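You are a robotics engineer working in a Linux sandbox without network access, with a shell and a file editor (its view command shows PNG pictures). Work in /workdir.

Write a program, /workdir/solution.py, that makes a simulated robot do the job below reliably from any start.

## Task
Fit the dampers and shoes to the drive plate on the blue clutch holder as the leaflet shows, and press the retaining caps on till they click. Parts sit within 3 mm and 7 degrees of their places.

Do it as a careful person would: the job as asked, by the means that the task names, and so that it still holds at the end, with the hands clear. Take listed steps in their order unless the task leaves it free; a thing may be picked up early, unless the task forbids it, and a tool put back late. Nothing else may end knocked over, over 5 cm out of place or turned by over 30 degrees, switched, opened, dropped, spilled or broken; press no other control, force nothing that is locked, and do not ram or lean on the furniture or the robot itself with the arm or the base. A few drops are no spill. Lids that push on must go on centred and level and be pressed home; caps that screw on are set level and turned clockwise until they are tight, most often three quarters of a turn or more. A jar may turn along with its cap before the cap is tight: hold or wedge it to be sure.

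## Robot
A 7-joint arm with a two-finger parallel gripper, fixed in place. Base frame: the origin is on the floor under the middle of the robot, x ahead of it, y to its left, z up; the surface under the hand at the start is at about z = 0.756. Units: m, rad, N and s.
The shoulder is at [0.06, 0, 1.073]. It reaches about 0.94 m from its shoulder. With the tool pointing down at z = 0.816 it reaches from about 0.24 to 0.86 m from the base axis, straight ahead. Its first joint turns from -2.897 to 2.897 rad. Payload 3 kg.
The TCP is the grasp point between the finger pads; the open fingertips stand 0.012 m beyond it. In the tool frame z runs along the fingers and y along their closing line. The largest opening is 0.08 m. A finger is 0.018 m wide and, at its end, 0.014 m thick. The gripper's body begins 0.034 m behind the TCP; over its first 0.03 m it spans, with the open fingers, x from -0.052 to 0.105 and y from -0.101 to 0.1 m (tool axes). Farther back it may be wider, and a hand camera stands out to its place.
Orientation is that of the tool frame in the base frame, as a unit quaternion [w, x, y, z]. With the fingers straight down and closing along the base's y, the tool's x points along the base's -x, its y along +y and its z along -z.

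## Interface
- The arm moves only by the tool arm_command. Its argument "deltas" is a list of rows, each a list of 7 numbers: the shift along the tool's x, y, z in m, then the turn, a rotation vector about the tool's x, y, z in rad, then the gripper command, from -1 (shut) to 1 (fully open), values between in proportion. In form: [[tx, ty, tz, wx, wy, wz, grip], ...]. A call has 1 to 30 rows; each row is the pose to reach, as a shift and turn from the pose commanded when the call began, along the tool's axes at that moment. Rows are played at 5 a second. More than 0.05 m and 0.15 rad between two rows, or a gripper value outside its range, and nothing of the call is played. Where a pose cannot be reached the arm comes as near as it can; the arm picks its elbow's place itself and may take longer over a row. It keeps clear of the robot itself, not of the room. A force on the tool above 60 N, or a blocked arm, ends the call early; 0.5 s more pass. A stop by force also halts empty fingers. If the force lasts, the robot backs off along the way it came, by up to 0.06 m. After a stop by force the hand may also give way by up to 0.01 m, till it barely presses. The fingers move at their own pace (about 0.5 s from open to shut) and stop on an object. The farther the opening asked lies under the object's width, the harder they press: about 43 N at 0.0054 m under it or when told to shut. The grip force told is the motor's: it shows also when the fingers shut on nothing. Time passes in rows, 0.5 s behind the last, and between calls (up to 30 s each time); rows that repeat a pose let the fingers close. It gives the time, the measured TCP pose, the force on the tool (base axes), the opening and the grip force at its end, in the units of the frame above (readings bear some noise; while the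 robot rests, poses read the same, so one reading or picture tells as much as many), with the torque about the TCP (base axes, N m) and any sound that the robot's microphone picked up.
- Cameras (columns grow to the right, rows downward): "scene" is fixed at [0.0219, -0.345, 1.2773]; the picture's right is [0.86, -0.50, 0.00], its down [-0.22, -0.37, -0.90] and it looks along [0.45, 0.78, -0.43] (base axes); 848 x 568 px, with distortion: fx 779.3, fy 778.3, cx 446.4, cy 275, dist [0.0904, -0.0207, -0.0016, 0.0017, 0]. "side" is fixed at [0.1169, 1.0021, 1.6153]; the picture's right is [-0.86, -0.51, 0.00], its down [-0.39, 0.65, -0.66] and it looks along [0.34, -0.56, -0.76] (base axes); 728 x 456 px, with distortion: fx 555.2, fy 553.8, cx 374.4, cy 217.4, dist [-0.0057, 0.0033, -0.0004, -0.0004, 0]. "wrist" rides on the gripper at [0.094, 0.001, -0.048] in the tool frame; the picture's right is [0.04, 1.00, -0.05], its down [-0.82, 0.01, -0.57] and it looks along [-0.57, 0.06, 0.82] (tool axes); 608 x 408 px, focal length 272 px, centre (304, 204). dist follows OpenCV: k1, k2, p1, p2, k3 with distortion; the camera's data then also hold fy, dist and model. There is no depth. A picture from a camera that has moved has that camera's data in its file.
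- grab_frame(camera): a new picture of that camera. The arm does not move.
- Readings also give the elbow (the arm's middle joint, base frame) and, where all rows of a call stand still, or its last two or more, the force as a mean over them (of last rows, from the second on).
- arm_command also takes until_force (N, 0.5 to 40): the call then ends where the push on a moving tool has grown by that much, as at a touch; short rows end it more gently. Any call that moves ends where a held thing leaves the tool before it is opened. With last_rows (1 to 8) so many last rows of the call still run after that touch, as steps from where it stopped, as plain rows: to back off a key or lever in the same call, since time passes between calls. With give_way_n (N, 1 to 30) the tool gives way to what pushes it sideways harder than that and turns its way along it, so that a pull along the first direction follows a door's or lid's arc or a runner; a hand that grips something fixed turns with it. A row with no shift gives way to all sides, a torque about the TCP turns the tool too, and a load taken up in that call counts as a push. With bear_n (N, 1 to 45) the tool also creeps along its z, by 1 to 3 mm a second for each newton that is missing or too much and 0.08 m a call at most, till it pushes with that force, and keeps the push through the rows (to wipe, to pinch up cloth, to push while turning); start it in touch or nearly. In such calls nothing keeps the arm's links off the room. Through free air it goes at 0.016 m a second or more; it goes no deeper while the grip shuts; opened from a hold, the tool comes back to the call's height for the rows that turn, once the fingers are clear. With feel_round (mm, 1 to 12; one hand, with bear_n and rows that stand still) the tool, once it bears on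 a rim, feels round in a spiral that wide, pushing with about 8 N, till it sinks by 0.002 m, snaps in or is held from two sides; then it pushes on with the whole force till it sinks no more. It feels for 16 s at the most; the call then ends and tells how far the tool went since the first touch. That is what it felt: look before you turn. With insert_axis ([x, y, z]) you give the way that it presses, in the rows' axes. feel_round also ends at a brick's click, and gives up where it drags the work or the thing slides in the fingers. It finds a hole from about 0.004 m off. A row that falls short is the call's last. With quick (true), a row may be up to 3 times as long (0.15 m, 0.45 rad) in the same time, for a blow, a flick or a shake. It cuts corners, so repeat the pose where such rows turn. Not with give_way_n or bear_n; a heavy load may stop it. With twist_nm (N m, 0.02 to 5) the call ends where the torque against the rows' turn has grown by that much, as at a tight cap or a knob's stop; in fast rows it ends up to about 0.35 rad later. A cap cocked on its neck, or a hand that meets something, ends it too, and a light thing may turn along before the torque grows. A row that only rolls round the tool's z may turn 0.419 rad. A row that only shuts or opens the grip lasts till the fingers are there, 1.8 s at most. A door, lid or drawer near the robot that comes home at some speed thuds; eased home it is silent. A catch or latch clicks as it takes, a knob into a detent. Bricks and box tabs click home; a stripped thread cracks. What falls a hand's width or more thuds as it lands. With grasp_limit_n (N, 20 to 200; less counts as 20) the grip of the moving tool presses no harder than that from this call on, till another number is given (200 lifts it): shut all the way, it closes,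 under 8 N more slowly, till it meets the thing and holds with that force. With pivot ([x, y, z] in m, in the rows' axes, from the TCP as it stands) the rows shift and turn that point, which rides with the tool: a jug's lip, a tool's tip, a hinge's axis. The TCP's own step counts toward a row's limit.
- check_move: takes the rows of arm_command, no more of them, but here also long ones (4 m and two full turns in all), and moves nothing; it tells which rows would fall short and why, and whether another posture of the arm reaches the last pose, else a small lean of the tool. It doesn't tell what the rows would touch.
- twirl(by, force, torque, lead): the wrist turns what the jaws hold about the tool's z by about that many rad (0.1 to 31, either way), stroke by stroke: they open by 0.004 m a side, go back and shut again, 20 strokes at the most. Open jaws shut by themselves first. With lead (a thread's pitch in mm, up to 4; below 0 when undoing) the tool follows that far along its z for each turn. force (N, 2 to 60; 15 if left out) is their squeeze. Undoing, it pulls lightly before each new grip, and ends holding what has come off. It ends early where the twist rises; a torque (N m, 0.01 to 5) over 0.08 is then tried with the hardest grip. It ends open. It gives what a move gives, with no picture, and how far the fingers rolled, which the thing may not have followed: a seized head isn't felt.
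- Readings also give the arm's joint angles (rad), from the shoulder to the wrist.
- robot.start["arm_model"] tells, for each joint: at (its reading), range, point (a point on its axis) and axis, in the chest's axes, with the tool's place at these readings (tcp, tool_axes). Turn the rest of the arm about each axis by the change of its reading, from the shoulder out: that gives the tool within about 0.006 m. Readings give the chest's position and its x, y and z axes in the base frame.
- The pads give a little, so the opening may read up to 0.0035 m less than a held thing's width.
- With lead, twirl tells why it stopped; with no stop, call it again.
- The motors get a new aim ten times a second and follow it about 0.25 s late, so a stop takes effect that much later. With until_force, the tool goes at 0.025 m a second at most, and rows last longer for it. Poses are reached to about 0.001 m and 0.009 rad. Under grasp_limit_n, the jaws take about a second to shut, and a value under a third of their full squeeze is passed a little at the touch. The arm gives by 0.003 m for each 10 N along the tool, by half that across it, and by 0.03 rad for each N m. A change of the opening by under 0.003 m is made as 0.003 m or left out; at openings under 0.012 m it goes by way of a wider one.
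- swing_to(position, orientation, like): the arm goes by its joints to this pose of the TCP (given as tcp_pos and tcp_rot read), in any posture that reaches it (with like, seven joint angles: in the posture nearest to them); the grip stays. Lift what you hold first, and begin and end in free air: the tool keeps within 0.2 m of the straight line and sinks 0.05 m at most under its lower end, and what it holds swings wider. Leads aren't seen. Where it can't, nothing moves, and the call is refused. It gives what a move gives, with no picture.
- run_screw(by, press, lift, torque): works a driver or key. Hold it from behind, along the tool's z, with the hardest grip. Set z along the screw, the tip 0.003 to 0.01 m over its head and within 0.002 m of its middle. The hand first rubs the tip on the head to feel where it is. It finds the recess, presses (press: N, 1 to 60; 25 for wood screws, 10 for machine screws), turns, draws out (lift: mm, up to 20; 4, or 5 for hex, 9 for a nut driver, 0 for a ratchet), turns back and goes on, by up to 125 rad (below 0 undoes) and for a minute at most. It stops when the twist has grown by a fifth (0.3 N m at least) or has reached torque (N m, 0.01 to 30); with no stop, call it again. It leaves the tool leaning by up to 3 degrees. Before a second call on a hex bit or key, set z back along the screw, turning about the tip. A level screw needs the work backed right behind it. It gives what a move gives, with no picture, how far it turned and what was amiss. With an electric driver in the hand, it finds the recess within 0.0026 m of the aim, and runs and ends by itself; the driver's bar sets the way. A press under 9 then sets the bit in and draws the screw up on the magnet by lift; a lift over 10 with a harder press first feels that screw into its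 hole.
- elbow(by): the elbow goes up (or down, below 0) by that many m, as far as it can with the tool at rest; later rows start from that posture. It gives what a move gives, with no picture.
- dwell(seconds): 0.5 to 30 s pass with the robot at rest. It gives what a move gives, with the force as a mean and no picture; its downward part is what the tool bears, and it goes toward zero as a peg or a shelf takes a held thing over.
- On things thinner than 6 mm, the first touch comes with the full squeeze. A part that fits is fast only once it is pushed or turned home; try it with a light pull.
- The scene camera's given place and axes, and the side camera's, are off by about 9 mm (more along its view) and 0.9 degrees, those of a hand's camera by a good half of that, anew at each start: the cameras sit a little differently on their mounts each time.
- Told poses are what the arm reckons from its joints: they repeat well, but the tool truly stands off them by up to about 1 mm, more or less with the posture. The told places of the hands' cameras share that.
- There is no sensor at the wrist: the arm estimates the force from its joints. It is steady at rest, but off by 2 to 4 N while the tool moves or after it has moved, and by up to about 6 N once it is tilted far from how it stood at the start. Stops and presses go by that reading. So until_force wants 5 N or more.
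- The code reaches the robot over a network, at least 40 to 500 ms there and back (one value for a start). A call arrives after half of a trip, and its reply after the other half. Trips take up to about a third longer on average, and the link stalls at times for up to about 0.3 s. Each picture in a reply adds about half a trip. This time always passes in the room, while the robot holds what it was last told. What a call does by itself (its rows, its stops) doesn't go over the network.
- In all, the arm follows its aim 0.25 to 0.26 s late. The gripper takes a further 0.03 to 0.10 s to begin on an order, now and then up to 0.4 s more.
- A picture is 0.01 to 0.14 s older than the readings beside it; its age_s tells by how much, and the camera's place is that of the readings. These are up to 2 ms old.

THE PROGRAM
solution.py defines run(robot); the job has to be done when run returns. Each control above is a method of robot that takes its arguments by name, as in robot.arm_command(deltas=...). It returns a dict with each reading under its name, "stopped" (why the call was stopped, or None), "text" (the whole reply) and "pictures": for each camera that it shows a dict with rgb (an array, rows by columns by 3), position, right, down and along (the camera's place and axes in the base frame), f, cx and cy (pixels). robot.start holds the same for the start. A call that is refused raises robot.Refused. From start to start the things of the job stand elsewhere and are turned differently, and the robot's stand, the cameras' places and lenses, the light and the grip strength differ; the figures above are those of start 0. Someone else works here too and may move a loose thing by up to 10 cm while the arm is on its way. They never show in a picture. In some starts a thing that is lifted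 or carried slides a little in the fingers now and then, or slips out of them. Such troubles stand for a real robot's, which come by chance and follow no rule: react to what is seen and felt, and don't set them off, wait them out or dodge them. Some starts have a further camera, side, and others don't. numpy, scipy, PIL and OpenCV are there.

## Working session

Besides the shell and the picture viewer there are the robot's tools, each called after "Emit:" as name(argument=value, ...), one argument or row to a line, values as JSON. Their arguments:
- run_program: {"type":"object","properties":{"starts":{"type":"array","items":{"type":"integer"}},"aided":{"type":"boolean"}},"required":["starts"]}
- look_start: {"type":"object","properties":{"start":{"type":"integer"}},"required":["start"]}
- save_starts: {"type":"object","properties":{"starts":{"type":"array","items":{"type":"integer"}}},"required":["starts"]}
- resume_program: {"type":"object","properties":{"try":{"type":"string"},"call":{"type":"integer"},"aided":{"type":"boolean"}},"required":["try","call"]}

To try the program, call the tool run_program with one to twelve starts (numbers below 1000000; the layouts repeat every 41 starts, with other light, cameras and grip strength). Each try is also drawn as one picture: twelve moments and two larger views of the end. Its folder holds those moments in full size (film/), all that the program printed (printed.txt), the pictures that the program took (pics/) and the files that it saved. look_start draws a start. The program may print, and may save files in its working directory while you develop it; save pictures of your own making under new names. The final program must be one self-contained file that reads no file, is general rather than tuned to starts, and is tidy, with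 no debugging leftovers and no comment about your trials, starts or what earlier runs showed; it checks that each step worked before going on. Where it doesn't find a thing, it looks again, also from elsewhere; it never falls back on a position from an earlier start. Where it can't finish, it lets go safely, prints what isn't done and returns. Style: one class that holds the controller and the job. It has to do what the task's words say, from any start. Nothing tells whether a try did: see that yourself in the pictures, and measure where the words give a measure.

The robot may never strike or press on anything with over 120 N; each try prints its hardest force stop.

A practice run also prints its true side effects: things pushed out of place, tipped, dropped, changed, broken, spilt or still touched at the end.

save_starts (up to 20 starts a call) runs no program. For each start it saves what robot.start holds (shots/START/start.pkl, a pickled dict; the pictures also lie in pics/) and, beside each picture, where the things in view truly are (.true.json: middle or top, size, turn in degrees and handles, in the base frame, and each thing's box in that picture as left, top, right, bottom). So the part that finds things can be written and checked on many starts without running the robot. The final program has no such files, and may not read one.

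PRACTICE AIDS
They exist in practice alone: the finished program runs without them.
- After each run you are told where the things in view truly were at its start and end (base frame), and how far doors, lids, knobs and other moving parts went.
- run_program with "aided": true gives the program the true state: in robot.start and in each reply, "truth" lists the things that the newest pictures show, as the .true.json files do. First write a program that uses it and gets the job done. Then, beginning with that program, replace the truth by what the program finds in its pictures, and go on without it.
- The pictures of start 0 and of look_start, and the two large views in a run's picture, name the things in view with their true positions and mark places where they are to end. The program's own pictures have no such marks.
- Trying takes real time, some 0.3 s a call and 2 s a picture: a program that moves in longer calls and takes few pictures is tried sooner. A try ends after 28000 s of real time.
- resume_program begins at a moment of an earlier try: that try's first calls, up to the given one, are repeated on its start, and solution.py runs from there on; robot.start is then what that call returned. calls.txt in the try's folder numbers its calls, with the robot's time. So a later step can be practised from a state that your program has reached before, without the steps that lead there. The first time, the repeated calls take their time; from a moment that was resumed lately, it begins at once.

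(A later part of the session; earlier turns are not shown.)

```bash
cd /workdir && ls && ls src dev && wc -l src/*.py solution.py && cmp solution.py dev/final_032.py && echo same
```

```text
__pycache__
dev
pics
runs
shots
solution.py
src
start0
dev:
base.py
cache
cal.py
cal0.pkl
data.py
dbg.py
dims.py
dims2.py
e1.py
e10.py
e11.py
e2.py
e3.py
e4.py
e5.py
e6.py
e7.py
e8.py
e9.py
final.py
final_032.py
gather.py
geo.py
geo2.py
h.py
inj.py
inj2.py
m.png
m1.png
mk.sh
mont.py
notes.txt
o.png
plan.png
q1.py
q10.py
q11.py
q12.py
q13.py
q14.py
q15.py
q16.py
q17.py
q2.py
q3.py
q4.py
q5.py
q6.py
q7.py
q8.py
q9.py
r.py
sm.py
sol.py
src_025
src_030
sub.py
summ.py
t1.py
t10.py
t11.py
t12.py
t2.py
t20.py
t21.py
t22.py
t23.py
t3.py
t4.py
t5.py
t6.py
t7.py
t8.py
t9.py
x1.py
x2.py
x3.py

src:
00_head.py
10_init.py
20_motion.py
30_pictures.py
40_shapes.py
50_spot.py
60_fit.py
70_look.py
80_plan.py
90_job.py
   131 src/00_head.py
    22 src/10_init.py
    77 src/20_motion.py
   106 src/30_pictures.py
    68 src/40_shapes.py
   100 src/50_spot.py
   164 src/60_fit.py
   271 src/70_look.py
   206 src/80_plan.py
   410 src/90_job.py
  1535 solution.py
  3090 total
same
```

```bash
cd /workdir && cat src/90_job.py
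```

```text
    # ------------------------------------------------------------------ handling parts

    def open_stations(self, kind):
        return [station for station in range(3) if (kind, station) not in self.fitted]

    def strike_off(self, part):
        self.loose = [other for other in self.loose if other is not part]

    def candidates(self, kind):
        return sorted((part for part in self.loose if part.kind == kind), key=BY_SCORE, reverse=True)

    def next_part(self, kind):
        """Measures the likeliest loose part of a kind; if the list fails, searches the bench and the holder."""
        needed, on_holder = len(self.open_stations(kind)), False
        for stage in range(3):
            if stage == 1:
                self.look_over_bench()
            if stage and not on_holder and (stage == 2 or len(self.candidates(kind)) < needed):
                self.look_over_holder(kind)
                on_holder = True
            for part in sorted(self.candidates(kind)[:needed + 2 * (stage > 0)], key=attrgetter("tries")):
                part.tries += 1
                seen = self.examine(part)
                if seen is not None:
                    part.pose = seen.pose
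                    return part
                self.strike_off(part)
        raise RuntimeError(f"no loose {kind} is to be seen")

    def plan_grasp(self, part):
        """The best grasp of a part; setbacks allow tighter ones, and every third has a cramped part nudged."""
        obstacles = self.obstacles(without=part)
        foot = apply(part.pose, self.surface(self.part_shape(part.kind)))[:, 2].min()
        obstacles = obstacles[obstacles[:, 2] > foot + 0.004]
        if part.kind == "shoe":
            options = self.face_grasps(part) if self.on_edge(part) else self.shoe_grasps(part)
        else:
            options = self.small_grasps(part)
        if self.setbacks % 3 < 2:
            return self.choose(options, obstacles, limit=7 + 5 * self.setbacks)
        with suppress(LookupError):
            return self.choose(options, obstacles, limit=4)
        self.nudge(part, obstacles)
        raise RuntimeError(f"the {part.kind} had to be nudged")

    @staticmethod
    def on_edge(part):
        return part.kind == "shoe" and abs(part.pose[2, 2]) < 0.6

    def nudge(self, part, obstacles):
        """Draws a part toward more room under the fingertips."""
        centre, points = part.pose[:3, 3], apply(part.pose, self.surface(self.part_shape(part.kind)))
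        around, shares = cKDTree(obstacles[:, :2]), np.linspace(0, 1, 5)[:, None]

        def room(way):
            gaps = around.query((points[:, None] + shares * way)[..., :2])[0].min(0)
            return np.sqrt(gaps.clip(0, 0.012)).sum() + 0.3 * way @ heading(azimuth(centre))

        way = max(polar(0.018, np.arange(0, 360, 15)), key=room)
        spots = points[points[:, 2] > points[:, 2].max() - 0.003]
        options = [Record(pose=frame(spot + FINGERTIP * UP, hand(yaw)), cost=50 * apart(spot, centre), width=0)
                   for spot in [spots.mean(0), *spots] for yaw in azimuth(centre) + np.arange(-1.5, 3.2, 0.3)]
        taller = obstacles[obstacles[:, 2] > spots[0][2] - 0.001]
        pose = self.choose(options, np.vstack(taller[:, None] - shares * np.r_[way, 0])).pose
        self.grip(0)
        self.travel(shifted(pose, 0.03 * UP))
        self.lower(-0.035 * UP, 5)
        self.note("nudge", way / MM, (self.pose[:3, 3] - pose[:3, 3]) / MM, (pose[:3, 3] - centre) / MM, self.force)
        self.move(shifted(self.aim, way), 0.002)
        self.move(shifted(self.aim, 0.035 * UP), 0.005)
        part.pose, part.score, self.blocks = shifted(part.pose, 0.7 * way), 1, []

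    def pick(self, part):
        """Takes a part up, after a last look, and checks by the opening and by sight that it is held."""
        shape, grasp = self.part_shape(part.kind, part.pose), self.plan_grasp(part)
        self.note("grasp", grasp.cost, grasp.total, np.degrees(self.posture(grasp.pose)[3:]), grasp.ready)
        self.width = grasp.width
        self.travel(shifted(grasp.pose, 0.03 * grasp.away))
        view = self.past_holder(self.snap(), part.pose[:3, 3])
        seen = self.fit([view], shape, part.pose, [0.002, 0.002, 0, 0, 0, 0, 0])
        self.note("hover", seen.score, (seen.pose[:3, 3] - part.pose[:3, 3]) / MM, shown=(view, shape, seen.pose))
        if seen.score < 0.3 and len(self.visible_edges(view, shape, part.pose)[0]) > 25:
            raise RuntimeError(f"the {part.kind} is no longer where it was")
        goal = (seen.pose @ inv(part.pose) @ grasp.pose)[:3, 3]
        for short in (0.005, 0):
            if not self.lower(goal + short * grasp.away - self.pose[:3, 3], 7):
                self.note("touch", (self.pose[:3, 3] - goal) / MM, self.force)
                if (self.pose[:3, 3] - goal) @ grasp.away > grasp.spare:
                    self.remember_block(goal + 0.004 * UP)
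                    raise RuntimeError(f"something is in the way to the {part.kind}")
                self.move(shifted(self.aim, 0.001 * UP))
                break
        self.grip(0, 20 if part.kind == "damper" else 200)
        self.note("grip", self.opening / MM, (grasp.width - grasp.gap) / MM, (self.pose[:3, 3] - goal) / MM)
        give = 0.007 if part.kind == "damper" else 0.0055
        if not -give < self.opening - (grasp.width - grasp.gap) < 0.0035:
            self.grip(grasp.width)
            raise RuntimeError(f"the fingers missed the {part.kind}")
        self.strike_off(part)
        self.blocks = []
        self.held = Record(kind=part.kind, grip=inv(self.pose) @ seen.pose, ready=grasp.ready,
                           opening=self.opening, tries=0)
        self.move(shifted(self.aim, 0.012 * grasp.away), 0.004, 0)
        self.move(shifted(self.aim, 0.025 * UP), 0.012)
        if grasp.ready:
            taken = self.held.grip
            self.measure_held(self.snap())
            if self.held.grip[2, 3] > taken[2, 3] + 0.0035:
                self.put_at(shifted(seen.pose @ inv(self.held.grip), 0.001 * UP))
                raise RuntimeError(f"the {part.kind} slid in the fingers and was put back")

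    def remember_block(self, goal):
        """Notes the places of the fingertips as obstacles."""
        tips = box([0], (-self.width / 2 - 0.007, self.width / 2 + 0.007), [FINGERTIP - 0.002])
        self.blocks.append(self.with_room(apply(frame(goal, self.pose), tips), 0.003))

    def holding(self):
        """Whether the part is still between the fingers; if it fell, the bench has to be surveyed anew."""
        if self.held is not None and self.opening < self.held.opening - 0.005:
            self.held, self.loose = None, []
        return self.held is not None

    def measure_held(self, view):
        """Finds how the part sits between the fingers; one that sits badly is no longer ready to be fitted."""
        if not self.holding():
            raise RuntimeError("the part slipped out of the fingers")
        held, axes = self.held, view.tool[:3, :3]
        shape = self.part_shape(held.kind)
        if held.kind == "shoe":
            grips = [frame(rotation=turn([0, pitch, 0])) @ held.grip for pitch in (-0.2, -0.1, 0, 0.1, 0.2)]
            starts = [self.slide([view], shape, view.tool @ grip, (4, 1, 4), axes) for grip in grips]
            starts.append(view.tool @ held.grip)
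            spread = [0.002, 0.002, 0.002, 0.05, 0.05, 0.05, 0]
        else:
            view = Record(**{**vars(view), "free": np.ones_like(view.free)})
            squash = min(1, self.opening / (2 * RADIUS["damper"] * self.scale * MM)) if held.kind == "damper" else 1
            shape.edges = [(line * [1, squash, 1], body) for line, body in shape.edges]
            starts = [self.slide([view], shape, view.tool @ frame(held.grip[2, 3] * UP, DOWNWARD), (0, 2, 6), axes)]
            spread = [0, 0.002, 0.002, 0, 0, 0, 0]
        result = max((self.fit([view], shape, start, spread, axes=axes) for start in starts), key=BY_SCORE)
        self.note("held", result.score, (inv(view.tool) @ result.pose)[:3, 3] / MM, np.degrees(rotvec(inv(view.tool) @ result.pose @ inv(held.grip))) * (held.kind == "shoe"), self.opening / MM, shown=(view, shape, result.pose))
        if result.score > 0.4:
            held.grip = inv(view.tool) @ result.pose
        depth = HEIGHT[held.kind] / 2 * self.scale * MM - apply(inv(held.grip), FINGERTIP * UP)[2]
        held.ready &= result.score > 0.4 and depth > 0.0035

    def release(self, by):
        """Opens the fingers a little, draws them up, and shuts them to feel that the part has stayed behind."""
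        self.grip(self.opening + by)
        self.move(shifted(self.aim, 0.016 * UP), 0.004, 0)
        self.move(shifted(self.aim, 0.024 * UP), 0.012)
        self.grip(0, 20)
        self.note("released", self.opening / MM)
        if self.opening > 0.005:
            self.held.ready = False
            raise RuntimeError(f"the {self.held.kind} clung to a finger")
        self.held = None

    def set_down(self):
        """Puts the held part well within bare bench, as upright as the hand's lean allows, to take it anew."""
        held, options = self.held, []
        axis, points = held.grip[:3, 2], apply(held.grip, self.surface(self.part_shape(held.kind)))
        lowest = np.vstack([points, box((-0.009, 0.009), [0], [FINGERTIP]), (-0.056, 0, -0.047),
                            box([0], (-0.106, 0.106), [-0.034])])
        if held.kind == "shoe" and abs(axis[1]) > 0.8:
            leans = [(0, 0.56 * np.sign(axis[1]))]
        else:
            pitch = self.righting_pitch(held.kind, axis)[0]
            leans = [(pitch, 0), (pitch - np.clip(pitch, -0.1, 0.1), 0)]
        for spot in self.free_spots[apart(self.free_spots, self.holder[:3, 3]) > 0.14]:
            cost = 2 * apart(spot, self.pose[:3, 3]) + 20 * max(abs(apart(spot) - 0.57) - 0.13, 0)
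            cost -= 0.05 * (apart(self.free_spots, spot) < 0.05).sum()
            for side, (eased, lean) in itertools.product(np.arange(-1.8, 3.5, 0.45), enumerate(leans)):
                rotation = hand(azimuth(spot) + side, *lean)
                place = spot - rotation @ held.grip[:3, 3]
                place[2] = self.bench - (lowest @ rotation[2]).min() + 0.001
                options.append(Record(pose=frame(place, rotation), cost=cost + 0.2 * abs(side) + 2 * eased,
                                      width=self.opening + (0.004 if lean[1] else 0.03)))
        chosen = self.choose(options, self.obstacles(room=0.003))
        self.note("set down", chosen.cost, chosen.total, chosen.pose[:3, 3], np.degrees(self.posture(chosen.pose)[3:]), (chosen.pose @ held.grip)[2, 2])
        self.put_at(chosen.pose)

    def put_at(self, goal):
        """Lowers the tool to a pose and lets go; a shoe that leans there falls toward the hand, onto its face."""
        self.travel(shifted(goal, 0.035 * UP))
        if not self.lower(-0.035 * UP, 6):
            self.note("touch", (self.pose[:3, 3] - goal[:3, 3]) / MM, self.force)
            self.move(shifted(self.aim, 0.001 * UP))
        part = Record(kind=self.held.kind, pose=goal @ self.held.grip, score=1, tries=0)
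        if self.on_edge(part):
            by_faces = abs(self.held.grip[1, 2]) > 0.8
            self.grip(self.opening + 0.005 if by_faces else 0.06)
            self.move(shifted(self.aim, 0.01 * UP * (not by_faces) - 0.02 * self.aim[:3, 2]), 0.003)
            part.pose = frame([*self.pose[:2, 3] + 0.01 * self.pose[:2, 2], self.bench + 0.007])
        self.release(0.007)
        self.loose.append(part)

    # ------------------------------------------------------------------ fitting parts

    def plan_fitting(self):
        """The open station and the tool's pose at which the held part is seated there."""
        held, options = self.held, []
        solids = self.holder_shape(self.fitted).solids
        for station in self.open_stations(held.kind):
            seat = self.seat(held.kind, station)
            others = solids[apart(solids[:, :3], seat[:3, 3]) > 0.012]
            for spin in [0] if held.kind == "shoe" else np.radians(np.arange(0, 360, 15)):
                local = seat @ frame(rotation=turn(spin * UP)) @ inv(held.grip)
                hidden = self.hidden(arc(0.005, 0, seat[:3, 3]), apply(local, self.mount[:3, 3]), others).mean()
                pose = self.holder @ local
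                options.append(Record(pose=shifted(pose, 0.03 * UP * (held.kind == "shoe")), station=station,
                                      seat=local @ held.grip, width=self.opening + 0.008,
                                      cost=0.3 * abs(self.posture(pose)[3]) + hidden * (held.kind != "shoe")))
        obstacles = self.obstacles()
        return self.choose(options, obstacles[obstacles[:, 2] > (self.holder @ seat)[2, 3] + 0.007])

    def sight(self, plan):
        """The tool's pose that seats the held part, from one picture of the part and its pin."""
        kind, view = self.held.kind, self.snap()
        self.measure_held(view)
        view = self.past_held(view)
        if not self.track_holder(view):
            self.rise()
            self.find_holder(self.holder[:3, 3])
            raise RuntimeError("the holder was not where it had been")
        if not self.held.ready:
            raise RuntimeError(f"the {kind} sits badly between the fingers")
        shape = self.pin_shape(kind, plan.station)
        pin = self.fit([view], shape, self.holder, [0.0007, 0.0007, 0, 0, 0, 0, 0], FINE[1:])
        self.note("pin", pin.score, view.tool[:3, :3].T @ (pin.pose[:3, 3] - self.holder[:3, 3]) / MM, shown=(view, self.pin_shape(kind, plan.station), pin.pose))
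        return pin.pose @ plan.seat @ inv(self.held.grip)

    def wiggle(self, pivot=None):
        """Under a light push, moves the held part in a small spiral, or swings it about a pivot."""
        way = []
        for share in np.linspace(0, 1, 24, endpoint=False):
            shift = polar(0.0022 * min(1, 0.3 + share), 1080 * share)
            step = frame(shift) if pivot is None else pivot @ frame(rotation=turn(20 * shift[0] * UP)) @ inv(pivot)
            way.append(step @ self.aim)
        self.play([shifted(pose, -0.003 * UP) for pose in [*way, self.aim]])
        self.note("wiggled", self.force)

    def slide_on(self, goal, ledge, pivot):
        """Lines the part up above its pin and works it down as long as it gives.

        True if it gets to its seat, or a shoe as far as the hub lets the inner finger go.
        """
        self.move(frame(self.aim[:3, 3], goal))
        for height in (0.004, 0.0025, 0.0015):
            self.move(shifted(self.aim, goal[:3, 3] + (ledge + height) * UP - self.pose[:3, 3]))
        shoe, height = self.held.kind == "shoe", np.inf
        lowest = max(goal[2, 3], self.holder[2, 3] + shoe * (HUB.top * self.scale * MM - 0.005))
        while self.holding():
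            self.lower((lowest - self.pose[2, 3]) * UP, 7, 0.002)
            self.note("lowered", (self.pose[:3, 3] - goal[:3, 3]) / MM, ledge / MM, self.force)
            before, height = height, self.pose[2, 3]
            if height < lowest + 0.0032 or height > before - 0.001:
                return height < lowest + 0.0032
            self.wiggle(pivot if shoe and height - goal[2, 3] < (HEIGHT["damper"] + 2) * self.scale * MM else None)
        raise RuntimeError("the part slipped out of the fingers")

    def thread(self, plan):
        """Brings the held part down over its pin, and a shoe also over its damper."""
        kind = self.held.kind
        ledge = ((PEG if kind == "damper" else PIVOT).top + HEIGHT[kind] / 2) * self.scale * MM - plan.seat[2, 3]
        self.travel(shifted(self.holder @ plan.seat @ inv(self.held.grip), 0.045 * UP))
        goal = self.sight(plan)
        for offset in [0 * UP, 0 * UP, *polar(0.0015, np.arange(0, 720, 144))]:
            self.move(shifted(goal, (ledge + 0.012) * UP), 0.006)
            goal = self.sight(plan)
            if self.slide_on(shifted(goal, offset), ledge, self.holder @ self.seat("cap", plan.station)):
                return
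        self.held.ready = False
        raise RuntimeError(f"the {kind} does not go onto its pin")

    def fit_held(self):
        """Carries the held part to the holder, seats it and checks it."""
        kind = self.held.kind
        plan = self.plan_fitting()
        self.thread(plan)
        if kind == "cap":
            self.press(48, until_click=True)
        self.release(0.003 if kind == "shoe" else 0.008)
        self.make_sure(kind, plan.station)

    def press(self, force, until_click=False):
        """Bears down in steps, yielding to side forces, and eases off again."""
        start, idle = self.aim, self.force
        for _ in range(int(force / 3) + 4):
            if until_click and self.clicked or self.force[2] > force:
                break
            side = (self.force - idle) * [1, 1, 0]
            if not self.play([shifted(self.aim, 0.0001 * side - 0.0016 * UP)] * 2):
                break
        self.note("pressed", self.clicked, self.force, (self.pose[:3, 3] - start[:3, 3]) / MM, (self.aim[:3, 3] - start[:3, 3]) / MM)
        self.move(frame([*start[:2, 3], self.pose[2, 3]], start), 0.004)

    def height_over_seat(self, kind, station):
        """How far a part on its pin stands above its seat; None if it is not on the pin."""
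        shape, seat = self.part_shape(kind), self.seat(kind, station)
        for side in (None, 0, 1.0, -1.0):
            place = apply(self.holder, seat[:3, 3] * [0.5, 0.5, 1])
            view = self.snap() if side is None else self.look_at(place, azimuth(place) + side, 0.135, 0.65)
            if not self.track_holder(view):
                self.find_holder(self.holder[:3, 3])
                continue
            start = self.slide([view], shape, shifted(self.holder @ seat, 0.008 * UP), (0, 0, 9))
            result = self.fit([view], shape, start, [0.0001, 0.0001, 0.002, 0, 0, 0.01, 0])
            bare = 0.5 if kind == "shoe" else self.agreement([view], self.pin_shape(kind, station), self.holder)[0]
            self.note("seated", kind, result.score, bare, (result.pose[:3, 3] - (self.holder @ seat)[:3, 3]) / MM, shown=(view, shape, result.pose))
            if result.score > max(0.25, bare):
                return result.pose[2, 3] - (self.holder @ seat)[2, 3]
        return None

    def drive_home(self, kind, station):
        """Pushes a part down, ever harder, for as long as it stands proud; False if it does not end up home."""
        height = self.height_over_seat(kind, station)
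        for force in (50, 54) if kind == "cap" else (15, 30, 45):
            if height is None or (self.clicked if kind == "cap" else height < 0.002):
                return height is not None
            self.tamp(kind, station, height, force)
            height = self.height_over_seat(kind, station)
        return height is not None and (self.clicked or height < (0.001 if kind == "cap" else 0.003))

    def make_sure(self, kind, station):
        """Counts a part on its pin as fitted once it is seen, and a cap also heard, to be home."""
        home = False
        self.fitted.append((kind, station))
        try:
            home = self.drive_home(kind, station)
        finally:
            if not home:
                self.fitted.remove((kind, station))
                self.loose = []
        if not home:
            raise RuntimeError(f"the {kind} is not home on its pin")
        self.setbacks = 0

    def tamp(self, kind, station, height, force):
        """Presses on a part with the fingertips."""
        pin = self.seat("cap" if kind == "shoe" else kind, station)[:3, 3]
        top = self.seat(kind, station)[2, 3] + HEIGHT[kind] / 2 * self.scale * MM
        place = apply(self.holder, [*pin[:2], top + FINGERTIP])
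        width = 0.012 if kind == "shoe" else 0
        options = [Record(pose=frame(place, hand(azimuth(place) + side)), cost=abs(side) / 3, width=width)
                   for side in np.arange(-1.5, 1.6, 0.25)]
        obstacles = self.obstacles()
        around = (apart(obstacles[:, :3], place) > 0.009) & (obstacles[:, 2] > place[2] - FINGERTIP + 0.001)
        pose = self.choose(options, obstacles[around]).pose
        self.grip(width)
        self.travel(shifted(pose, (height + 0.025) * UP))
        self.lower(-(height + 0.025) * UP, 6)
        self.press(force, until_click=kind == "cap")
        self.move(shifted(self.aim, 0.035 * UP), 0.01)

    # ------------------------------------------------------------------ the job

    def rise(self):
        self.move(shifted(self.aim, max(0.0, self.bench + 0.115 - self.aim[2, 3]) * UP), 0.01)

    def fit_next(self, kind):
        """Fits one part, or moves it to where it can be taken better."""
        self.clicked = False
        if not self.holding():
            part = self.next_part(kind)
            if self.station_of(part) is not None:
                self.strike_off(part)
                self.make_sure(kind, self.station_of(part))
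                return
            self.pick(part)
        self.held.tries += 1
        if self.held.ready and self.held.tries <= 3:
            self.fit_held()
        else:
            self.set_down()

    def attempt(self, step, *arguments):
        """Runs a step; after a setback it raises the hand and gives False."""
        try:
            step(*arguments)
            return True
        except (RuntimeError, LookupError, ValueError, cv2.error, self.robot.Refused) as setback:
            print(f"Setback: {setback}.")
            self.note("SETBACK", setback)
            self.setbacks += 1
            if step != self.rise:
                self.attempt(self.rise)
            return False

    def withdraw(self):
        """Puts down what is still held and takes the hand well clear of the work."""
        for _ in range(3):
            if self.holding():
                self.attempt(self.set_down)
        self.attempt(self.rise)
        bearing = azimuth(self.aim[:3, 3])
        self.travel(frame([*(SHOULDER + 0.4 * heading(bearing))[:2], self.bench + 0.3], hand(bearing)))

    def run(self):
        if any(self.attempt(self.take_stock) for _ in range(3)):
            for kind in KINDS:
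                for _ in range(22):
                    if self.open_stations(kind):
                        self.attempt(self.fit_next, kind)
                if self.open_stations(kind):
                    break
        self.attempt(self.withdraw)
        missing = [f"{len(self.open_stations(kind))} {kind}(s)" for kind in KINDS if self.open_stations(kind)]
        print(f"Not done: {', '.join(missing)} not fitted." if missing else "All dampers, shoes and caps are fitted.")
```

```bash
cd /workdir && ls runs | tail -30; ls runs/*032* | head -40
```

```text
030_start28
030_start33
030_start35
030_start38
030_start39
030_start40
031_start123
031_start130
031_start133
031_start137
031_start139
031_start140
031_start141
031_start151
031_start153
031_start154
031_start157
031_start160
032_start206
032_start207
032_start208
032_start209
032_start210
032_start214
032_start216
032_start224
032_start225
032_start227
032_start234
032_start237
runs/032_start206:
calls.txt
film
film.png
pics
printed.txt
solution.py

runs/032_start207:
calls.txt
film
film.png
pics
printed.txt
solution.py

runs/032_start208:
calls.txt
film
film.png
pics
printed.txt
solution.py

runs/032_start209:
calls.txt
film
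film.png
pics
printed.txt
solution.py

runs/032_start210:
calls.txt
film
film.png
pics
printed.txt
solution.py
```

```bash
cd /workdir && cat src/00_head.py src/10_init.py src/20_motion.py; cat dev/dbg.py dev/mk.sh dev/final.py
```

```text
"""Fits the dampers, shoes and retaining caps of a centrifugal clutch to its drive plate.

Lengths are in m and angles in rad, except in the drawings of the hand and the parts,
which are in mm and degrees. A pose is a 4 x 4 matrix in the base frame.
"""
import itertools
from contextlib import suppress
from operator import attrgetter
from types import SimpleNamespace as Record

import cv2
import numpy as np
from numpy.linalg import inv, norm
from scipy import fft
from scipy.cluster.hierarchy import fclusterdata
from scipy.ndimage import gaussian_filter1d
from scipy.optimize import least_squares
from scipy.spatial import cKDTree
from scipy.spatial.transform import Rotation

MM = 1e-3
UP = np.array([0.0, 0.0, 1.0])
DOWNWARD = np.diag([-1.0, 1.0, -1.0])
SHOULDER = np.array([0.06, 0.0, 1.073])
WRIST_REACH = 0.716
WRIST_TURN = (-2.0, 3.57)
FINGERTIP = 0.012
NOMINAL_BENCH = 0.756
KINDS = ("damper", "shoe", "cap")

# The clutch; its common scale is measured at each start. Tops count from the bench.
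PLATE = Record(radius=56.4, top=38.0)
HUB = Record(radius=12.1, top=64.0)
PIVOT = Record(circle=43.0, angle=0.0, radius=4.05, top=60.9, chamfer=0.8)
PEG = Record(circle=40.0, angle=72.0, radius=2.8, top=49.6, chamfer=0.3)
HEIGHT = {"damper": 13.0, "shoe": 15.0, "cap": 11.0}
RADIUS = {"damper": 6.4, "cap": 7.5}
SHOE = Record(inner=29.5, outer=52.5, lining=55.4, end=94.0, boss=10.8, middle=(37.0, 42.0))
BOARD = 0.010

# The plan of the bench on which parts and free room are sought.
CELL, CELLS = 0.002, 450

# Search widths, in pixels, for the rounds of a fit.
FINE = (3, 2, 2, 1.5, 1.5, 1, 1, 1)
BY_SCORE = attrgetter("score")


def turn(vector):
    return Rotation.from_rotvec(vector).as_matrix()


def rotvec(matrix):
    return Rotation.from_matrix(matrix[:3, :3]).as_rotvec()


def frame(position=(0, 0, 0), rotation=np.eye(3)):
    pose = np.eye(4)
    pose[:3, :3], pose[:3, 3] = rotation[:3, :3], position
    return pose


def apply(pose, points):
    return np.asarray(points) @ pose[:3, :3].T + pose[:3, 3]


def shifted(pose, by):
    return frame(pose[:3, 3] + by, pose)


def hand(yaw, pitch=0.0, roll=0.0):
    """Fingers down and camera facing along yaw; pitch above 0 raises the camera."""
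    return Rotation.from_euler("ZYX", [yaw, pitch, roll]).as_matrix() @ DOWNWARD


def hand_angles(pose):
    return Rotation.from_matrix(pose[:3, :3] @ DOWNWARD).as_euler("ZYX")


def heading(angle):
    return np.stack([np.cos(angle), np.sin(angle), np.zeros_like(angle)], -1)


def polar(distance, degrees):
    return distance * heading(np.radians(degrees))


def azimuth(point):
    return np.arctan2(point[..., 1] - SHOULDER[1], point[..., 0] - SHOULDER[0])


def apart(a, b=SHOULDER):
    """Level distance."""
    return norm((a - b)[..., :2], axis=-1)


def wrap(angle, period=2 * np.pi):
    return (angle + period / 2) % period - period / 2


def tilt(pose):
    return np.arccos(np.clip(pose[2, 2], -1, 1))


def arc(radius, z, centre=0.0, span=(0, 360), count=41):
    return centre + polar(radius, np.linspace(*span, count)) + z * UP


def lathe(profile, centre=0.0):
    return np.vstack([arc(radius, z, centre)[:-1] for radius, z in profile])


def box(x, y, z):
    return np.array(list(itertools.product(x, y, z)), float)


def blur(image, sigma):
    return cv2.GaussianBlur(image, (0, 0), sigma)


def disc(radius):
    return cv2.getStructuringElement(cv2.MORPH_ELLIPSE, (2 * round(radius / CELL) + 1,) * 2)


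def likeness(kind, rgb):
    """Grows with the yellow of brass for caps, and with darkness for all else."""
    red, green, blue = np.moveaxis(np.log(np.maximum(rgb, 0) + 15), -1, 0)
    return (red + 3 * green) / 4 - blue if kind == "cap" else -(red + green + blue) / 3


class ClutchFitter:
    """Controls the arm and does the job, with the wrist camera as its eye."""

    def __init__(self, robot):
        self.robot = robot
        self.clicked = False
        self.read(robot.start)
        self.aim = self.pose.copy()
        self.width = 0.08
        picture = robot.grab_frame(camera="wrist")["pictures"]["wrist"]
        self.mount = inv(self.pose) @ self.told_pose(picture)
        self.fix = np.eye(4)
        self.bench = NOMINAL_BENCH
        self.scale = 1.0
        self.holder = None
        self.fitted = []
        self.loose = []
        self.held = None
        self.setbacks = 0
        self.blocks = []
        self.cloud = np.zeros((0, 3))
        self.scenery = np.zeros((0, 4))
        self.free_spots = np.zeros((0, 3))

    # ------------------------------------------------------------------ moving
    # Rows count from the pose last commanded, so that pose is kept as self.aim.

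    def read(self, reply):
        w, x, y, z = reply["tcp_rot"]
        self.pose = frame(reply["tcp_pos"], Rotation.from_quat([x, y, z, w]).as_matrix())
        self.force, self.opening = np.array(reply["contact_force"]), reply["opening"]
        self.reply = reply
        self.clicked |= any(line.startswith("heard") and "snap" in line for line in reply["text"].splitlines())

    def rows(self, poses):
        rows, turned = [], np.zeros(3)
        for step in inv(self.aim) @ poses:
            short = rotvec(step)
            turned = short if norm(short - turned) < np.pi else short * (1 - 2 * np.pi / norm(short))
            rows.append(np.r_[step[:3, 3], turned, self.width / 0.04 - 1].tolist())
        return rows

    def play(self, poses, **options):
        """One call through the poses; False if it ended short of the last."""
        self.read(self.robot.arm_command(deltas=self.rows(poses), **options))
        if self.held is not None and "left the tool" in self.reply["text"]:
            self.aim, self.held, self.loose = self.pose, None, []
            raise RuntimeError("the part slipped out of the fingers")
        if "out of reach" in self.reply["text"]:
            arrived = self.distance(self.pose, poses[-1]) < 0.003
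            self.aim = poses[-1] if arrived else self.pose
            return arrived
        if self.reply["stopped"]:
            way = [pose for a, b in zip([self.aim, *poses], poses) for pose in [a, *self.line(a, b, 0.0005)]]
            self.aim = min(way, key=lambda pose: self.distance(pose, self.pose))
            return False
        self.aim = poses[-1]
        return True

    @staticmethod
    def distance(a, b):
        return norm(a[:3, 3] - b[:3, 3]) + 0.1 * norm(a[:3, :3] - b[:3, :3])

    @staticmethod
    def line(start, goal, step=0.035):
        shift, rotation = goal[:3, 3] - start[:3, 3], rotvec(goal @ inv(start))
        count = int(max(norm(shift), 0.3 * norm(rotation)) / step) + 1
        return [frame(start[:3, 3] + shift * share, turn(rotation * share) @ start[:3, :3])
                for share in np.arange(1, count + 1) / count]

    def follow(self, poses, rest=2):
        """Moves through free air and comes to rest."""
        poses = poses + poses[-1:] * rest
        for first in range(0, len(poses), 24):
            if not self.play(poses[first:first + 24]):
                raise RuntimeError(f"the arm fell short ({self.reply['stopped'] or 'out of reach'})")
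        if norm(rotvec(self.pose @ inv(self.aim))) > 0.03:
            self.aim = frame(self.aim[:3, 3], self.pose)
        if rest and norm(self.pose[:3, 3] - self.aim[:3, 3]) > 0.002:
            self.aim = frame(self.pose[:3, 3], self.aim)

    def move(self, goal, step=0.035, rest=2):
        self.follow(self.line(self.aim, goal, step), rest)

    def lower(self, by, force, step=0.003):
        """Shifts the tool gently; False if something holds it up twice at the same place."""
        goal = self.pose[:3, 3] + by
        for _ in range(5):
            before = self.pose[:3, 3]
            way = self.line(self.aim, shifted(self.aim, goal - before), max(step, norm(goal - before) / 29))
            if self.play(way, until_force=force):
                return True
            self.note("felt", (self.pose[:3, 3] - goal) / MM, self.force)
            if norm(self.pose[:3, 3] - before) < 0.001 or norm(self.force) > 2 * force:
                break
        return False

    def grip(self, width, force=200):
        self.width = float(np.clip(width, 0, 0.08))
        self.play([self.aim] * 3, grasp_limit_n=force)


class Dbg(ClutchFitter):
    lines = []; tiles = []; checks = set()

    states = []; truth = []

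    def snap(self):
        r = self.robot.grab_frame(camera="wrist"); self.truth = r.get('truth', [])
        import copy
        self.states.append(copy.deepcopy({k: getattr(self, k) for k in 'mount fix bench scale holder fitted loose held opening width aim pose'.split()}) | dict(truth=self.truth, time=self.reply['time_s']))
        return self.make_view(r["pictures"]["wrist"])

    def read(self, reply):
        super().read(reply)
        s = reply.get('stopped') or ''
        if 'left the tool' in s: self.note('SLIP', self.held.kind if self.held else None, 'from holder %.0f height %.0f' % (apart(self.pose[:3, 3], self.holder[:3, 3]) / MM, (self.pose[2, 3] - self.bench) / MM))
        elif s and s.split(':')[-1][:14] not in self.checks or '60' in s:
            import traceback
            self.checks.add(s.split(':')[-1][:14]); self.note('STOP', '>'.join(f.name for f in traceback.extract_stack()[-6:-2]), s)

    def run(self):
        super().run()
        if len(self.fitted) == 9 and getattr(self, 'after', False):
            self.look_over_bench()
            for p in self.loose:
                self.note('FALSE', p.kind, p.score, p.pose[:3, 3]); self.attempt(self.examine, p)
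            self.attempt(self.withdraw)

    def note(self, name, *values, shown=None, plan=None, text=None):
        np.set_printoptions(precision=3, suppress=True, linewidth=200)
        if text is not None:
            self.lines.append('   chk ' + text.replace('\n', ' ')[:200]) if text[:25] not in self.checks or 'short' in text else None
            self.checks.add(text[:25]); return
        f = lambda v: '%.2f' % v if isinstance(v, float) else str(np.round(v, 3 if abs(v).max() < 1 and v[-1] > .7 else 1)) if isinstance(v, np.ndarray) else str(v)
        self.lines.append('%d %s ' % (self.reply['time_s'], name) + ' '.join(map(f, values)))
        if name in ('held', 'examine') and self.truth:
            v, _, pose = shown; t = min([t for t in self.truth if 'centre' in t], key=lambda t: norm(t['centre'] - pose[:3, 3]))
            e = t['centre'] - apply(pose, [-.0026, -.0025, 0] if 'shoe' in t['name'] else [0, 0, 0])
            self.lines[-1] += ' T%s %s' % (np.round((v.tool[:3, :3].T @ e if name == 'held' else e) / MM, 1), t.get('tilt'))
        if shown: self.lines[-1] += ' #%d' % (len(self.states) - 1)
        open('notes.txt', 'w').write('\n'.join(self.lines) + '\n')
        u8 = lambda rgb: np.ascontiguousarray((255 * (np.nan_to_num(rgb).clip(0, 255) / 255) ** .7).astype(np.uint8)[..., ::-1])
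        if shown:
            v, shape, pose = shown; size = 150
            al = self.project(v, apply(pose, np.vstack([e for e, _ in shape.edges]))); lo, hi = al.min(0) - 12, al.max(0) + 12
            k = size / max(hi - lo); mid = (lo + hi) / 2; M = np.array([[-k, 0, size / 2 + k * mid[0]], [0, -k, size / 2 + k * mid[1]]])
            im = cv2.warpAffine(u8(v.rgb), M, (size, size), flags=cv2.INTER_CUBIC); P, n = self.visible_edges(v, shape, pose)
            if len(P):
                for p in (self.project(v, apply(pose, P)) @ M[:, :2].T + M[:, 2])[::1 if k > 2 else 3]: cv2.circle(im, tuple(np.round(p).astype(int).tolist()), 0, (0, 0, 255), -1)
            cv2.putText(im, self.lines[-1][:20], (2, 12), 0, .42, (255, 0, 255)); self.tiles.append(im)
        if plan: self.plan = plan

    def dump(self):
        import pickle; pickle.dump((self.states, self.scenery, self.free_spots), open('states.pkl', 'wb'))
        t = self.tiles + [np.zeros((150, 150, 3), np.uint8)] * (-len(self.tiles) % 12)
        if t: cv2.imwrite('tiles.png', np.vstack([np.hstack(t[i:i + 12]) for i in range(0, len(t), 12)]))
        if hasattr(self, 'plan'):
            img, grid, bench = self.plan; im = np.nan_to_num(np.exp(img) - 10).clip(0, 255).astype(np.uint8)[..., ::-1].copy(); im[~bench] //= 2
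            px = lambda p: tuple(np.round((p[:2] - grid[0, 0, :2]) / CELL).astype(int).tolist())
            for p in self.scenery: cv2.circle(im, px(p), 1 if p[3] > .01 else 0, (0, 0, 255) if p[3] > .01 else (255, 0, 0) if p[3] < .002 else (0, 255, 255))
            for p in self.free_spots: cv2.circle(im, px(p), 2, (0, 160, 0))
            cv2.imwrite('plan.png', im[::-1])


def run(robot):
    c = Dbg(robot)
    try:
        c.run()
    finally:
        c.dump()
#!/bin/bash
cd /workdir; cat src/*.py "$@" > solution.py; python -m py_compile solution.py
"""builds the final solution.py from src without the debug notes"""
import glob,re
code=''.join(open(f).read() for f in sorted(glob.glob('/workdir/src/*.py')))
code=''.join(l for l in code.splitlines(True) if not re.match(r'\s*(self\.note\(|option\.total = )',l))
code+='\n\ndef run(robot):\n    ClutchFitter(robot).run()\n'
compile(code,'solution.py','exec'); assert 'note(' not in code
open('/workdir/solution.py','w').write(code)
for i,l in enumerate(code.splitlines(),1):
    if len(l)>120: print(i,len(l),l)
print(len(code.splitlines()),'lines')
```

```bash
cd /workdir/runs/032_start208 && cat printed.txt | uniq -c; wc -l calls.txt; ls pics | wc -l; ls film; head -5 calls.txt | cut -c1-250; grep -n "grab_frame" calls.txt | awk -F: '{print $1}' | tr '\n' ' ' | cut -c1-1500
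```

```text
      1 Setback: the holder was not where it had been.
      1 Setback: the shoe clung to a finger.
     18 Setback: the shoe is not home on its pin.
      1 Not done: 1 shoe(s), 3 cap(s) not fitted.
1585 calls.txt
1100
00_0s.png
01_100s.png
02_168s.png
03_324s.png
04_652s.png
05_932s.png
06_1302s.png
07_1653s.png
08_2344s.png
09_3216s.png
10_3566s.png
11_4054s.png
1 0.1 s grab_frame
2 5.6 s arm_command
3 7.4 s arm_command
4 7.5 s grab_frame
5 10.0 s arm_command
1 4 6 8 10 12 14 16 18 20 22 24 26 28 31 34 37 40 43 46 50 53 56 62 65 68 70 72 75 78 81 84 87 90 94 96 109 112 115 118 124 127 129 140 143 146 149 155 158 160 171 174 177 180 186 190 192 203 206 209 213 219 223 225 248 251 254 260 264 266 276 280 283 286 292 296 298 309 312 315 318 321 323 325 327 329 331 333 335 337 339 343 346 349 353 356 359 362 365 368 371 375 378 379 382 385 388 391 393 395 397 399 401 403 405 407 409 413 416 419 423 426 429 432 435 438 441 445 448 449 452 455 458 461 463 465 467 469 471 473 475 477 479 482 485 488 491 494 497 501 504 505 508 511 514 517 519 521 523 525 527 529 531 533 535 539 542 545 549 552 555 558 562 565 568 571 575 578 581 584 587 590 593 597 600 601 604 607 610 613 615 617 619 621 623 625 627 629 631 635 638 641 645 648 651 654 658 661 664 667 671 674 677 680 683 686 689 693 696 697 700 703 706 709 711 713 715 717 719 721 723 725 727 731 734 737 741 744 747 750 753 756 759 763 766 767 770 773 776 779 781 783 785 787 789 791 793 795 797 800 803 806 809 812 815 819 822 823 826 829 832 835 837 839 841 843 845 847 849 851 853 857 860 863 867 870 873 876 880 883 886 889 893 896 899 902 905 908 911 915 918 919 922 925 928 931 933 935 937 939 941 943 945 947 949 953 956 959 963 966 969 972 976 979 982 985 988 991 994 998 1001 1002 1005 1008 1011 1014 1016 1018 1020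 1022 1024 1026 1028 1030 1032 1036 1039 1042 1045 1048 1051 1055 1058 1059 1062 1065 1068 1071 1073 1075 1077 1079 1081 1083 1085 1087 1089 1092 1095 1098 1101 1104 1107 1111 
```

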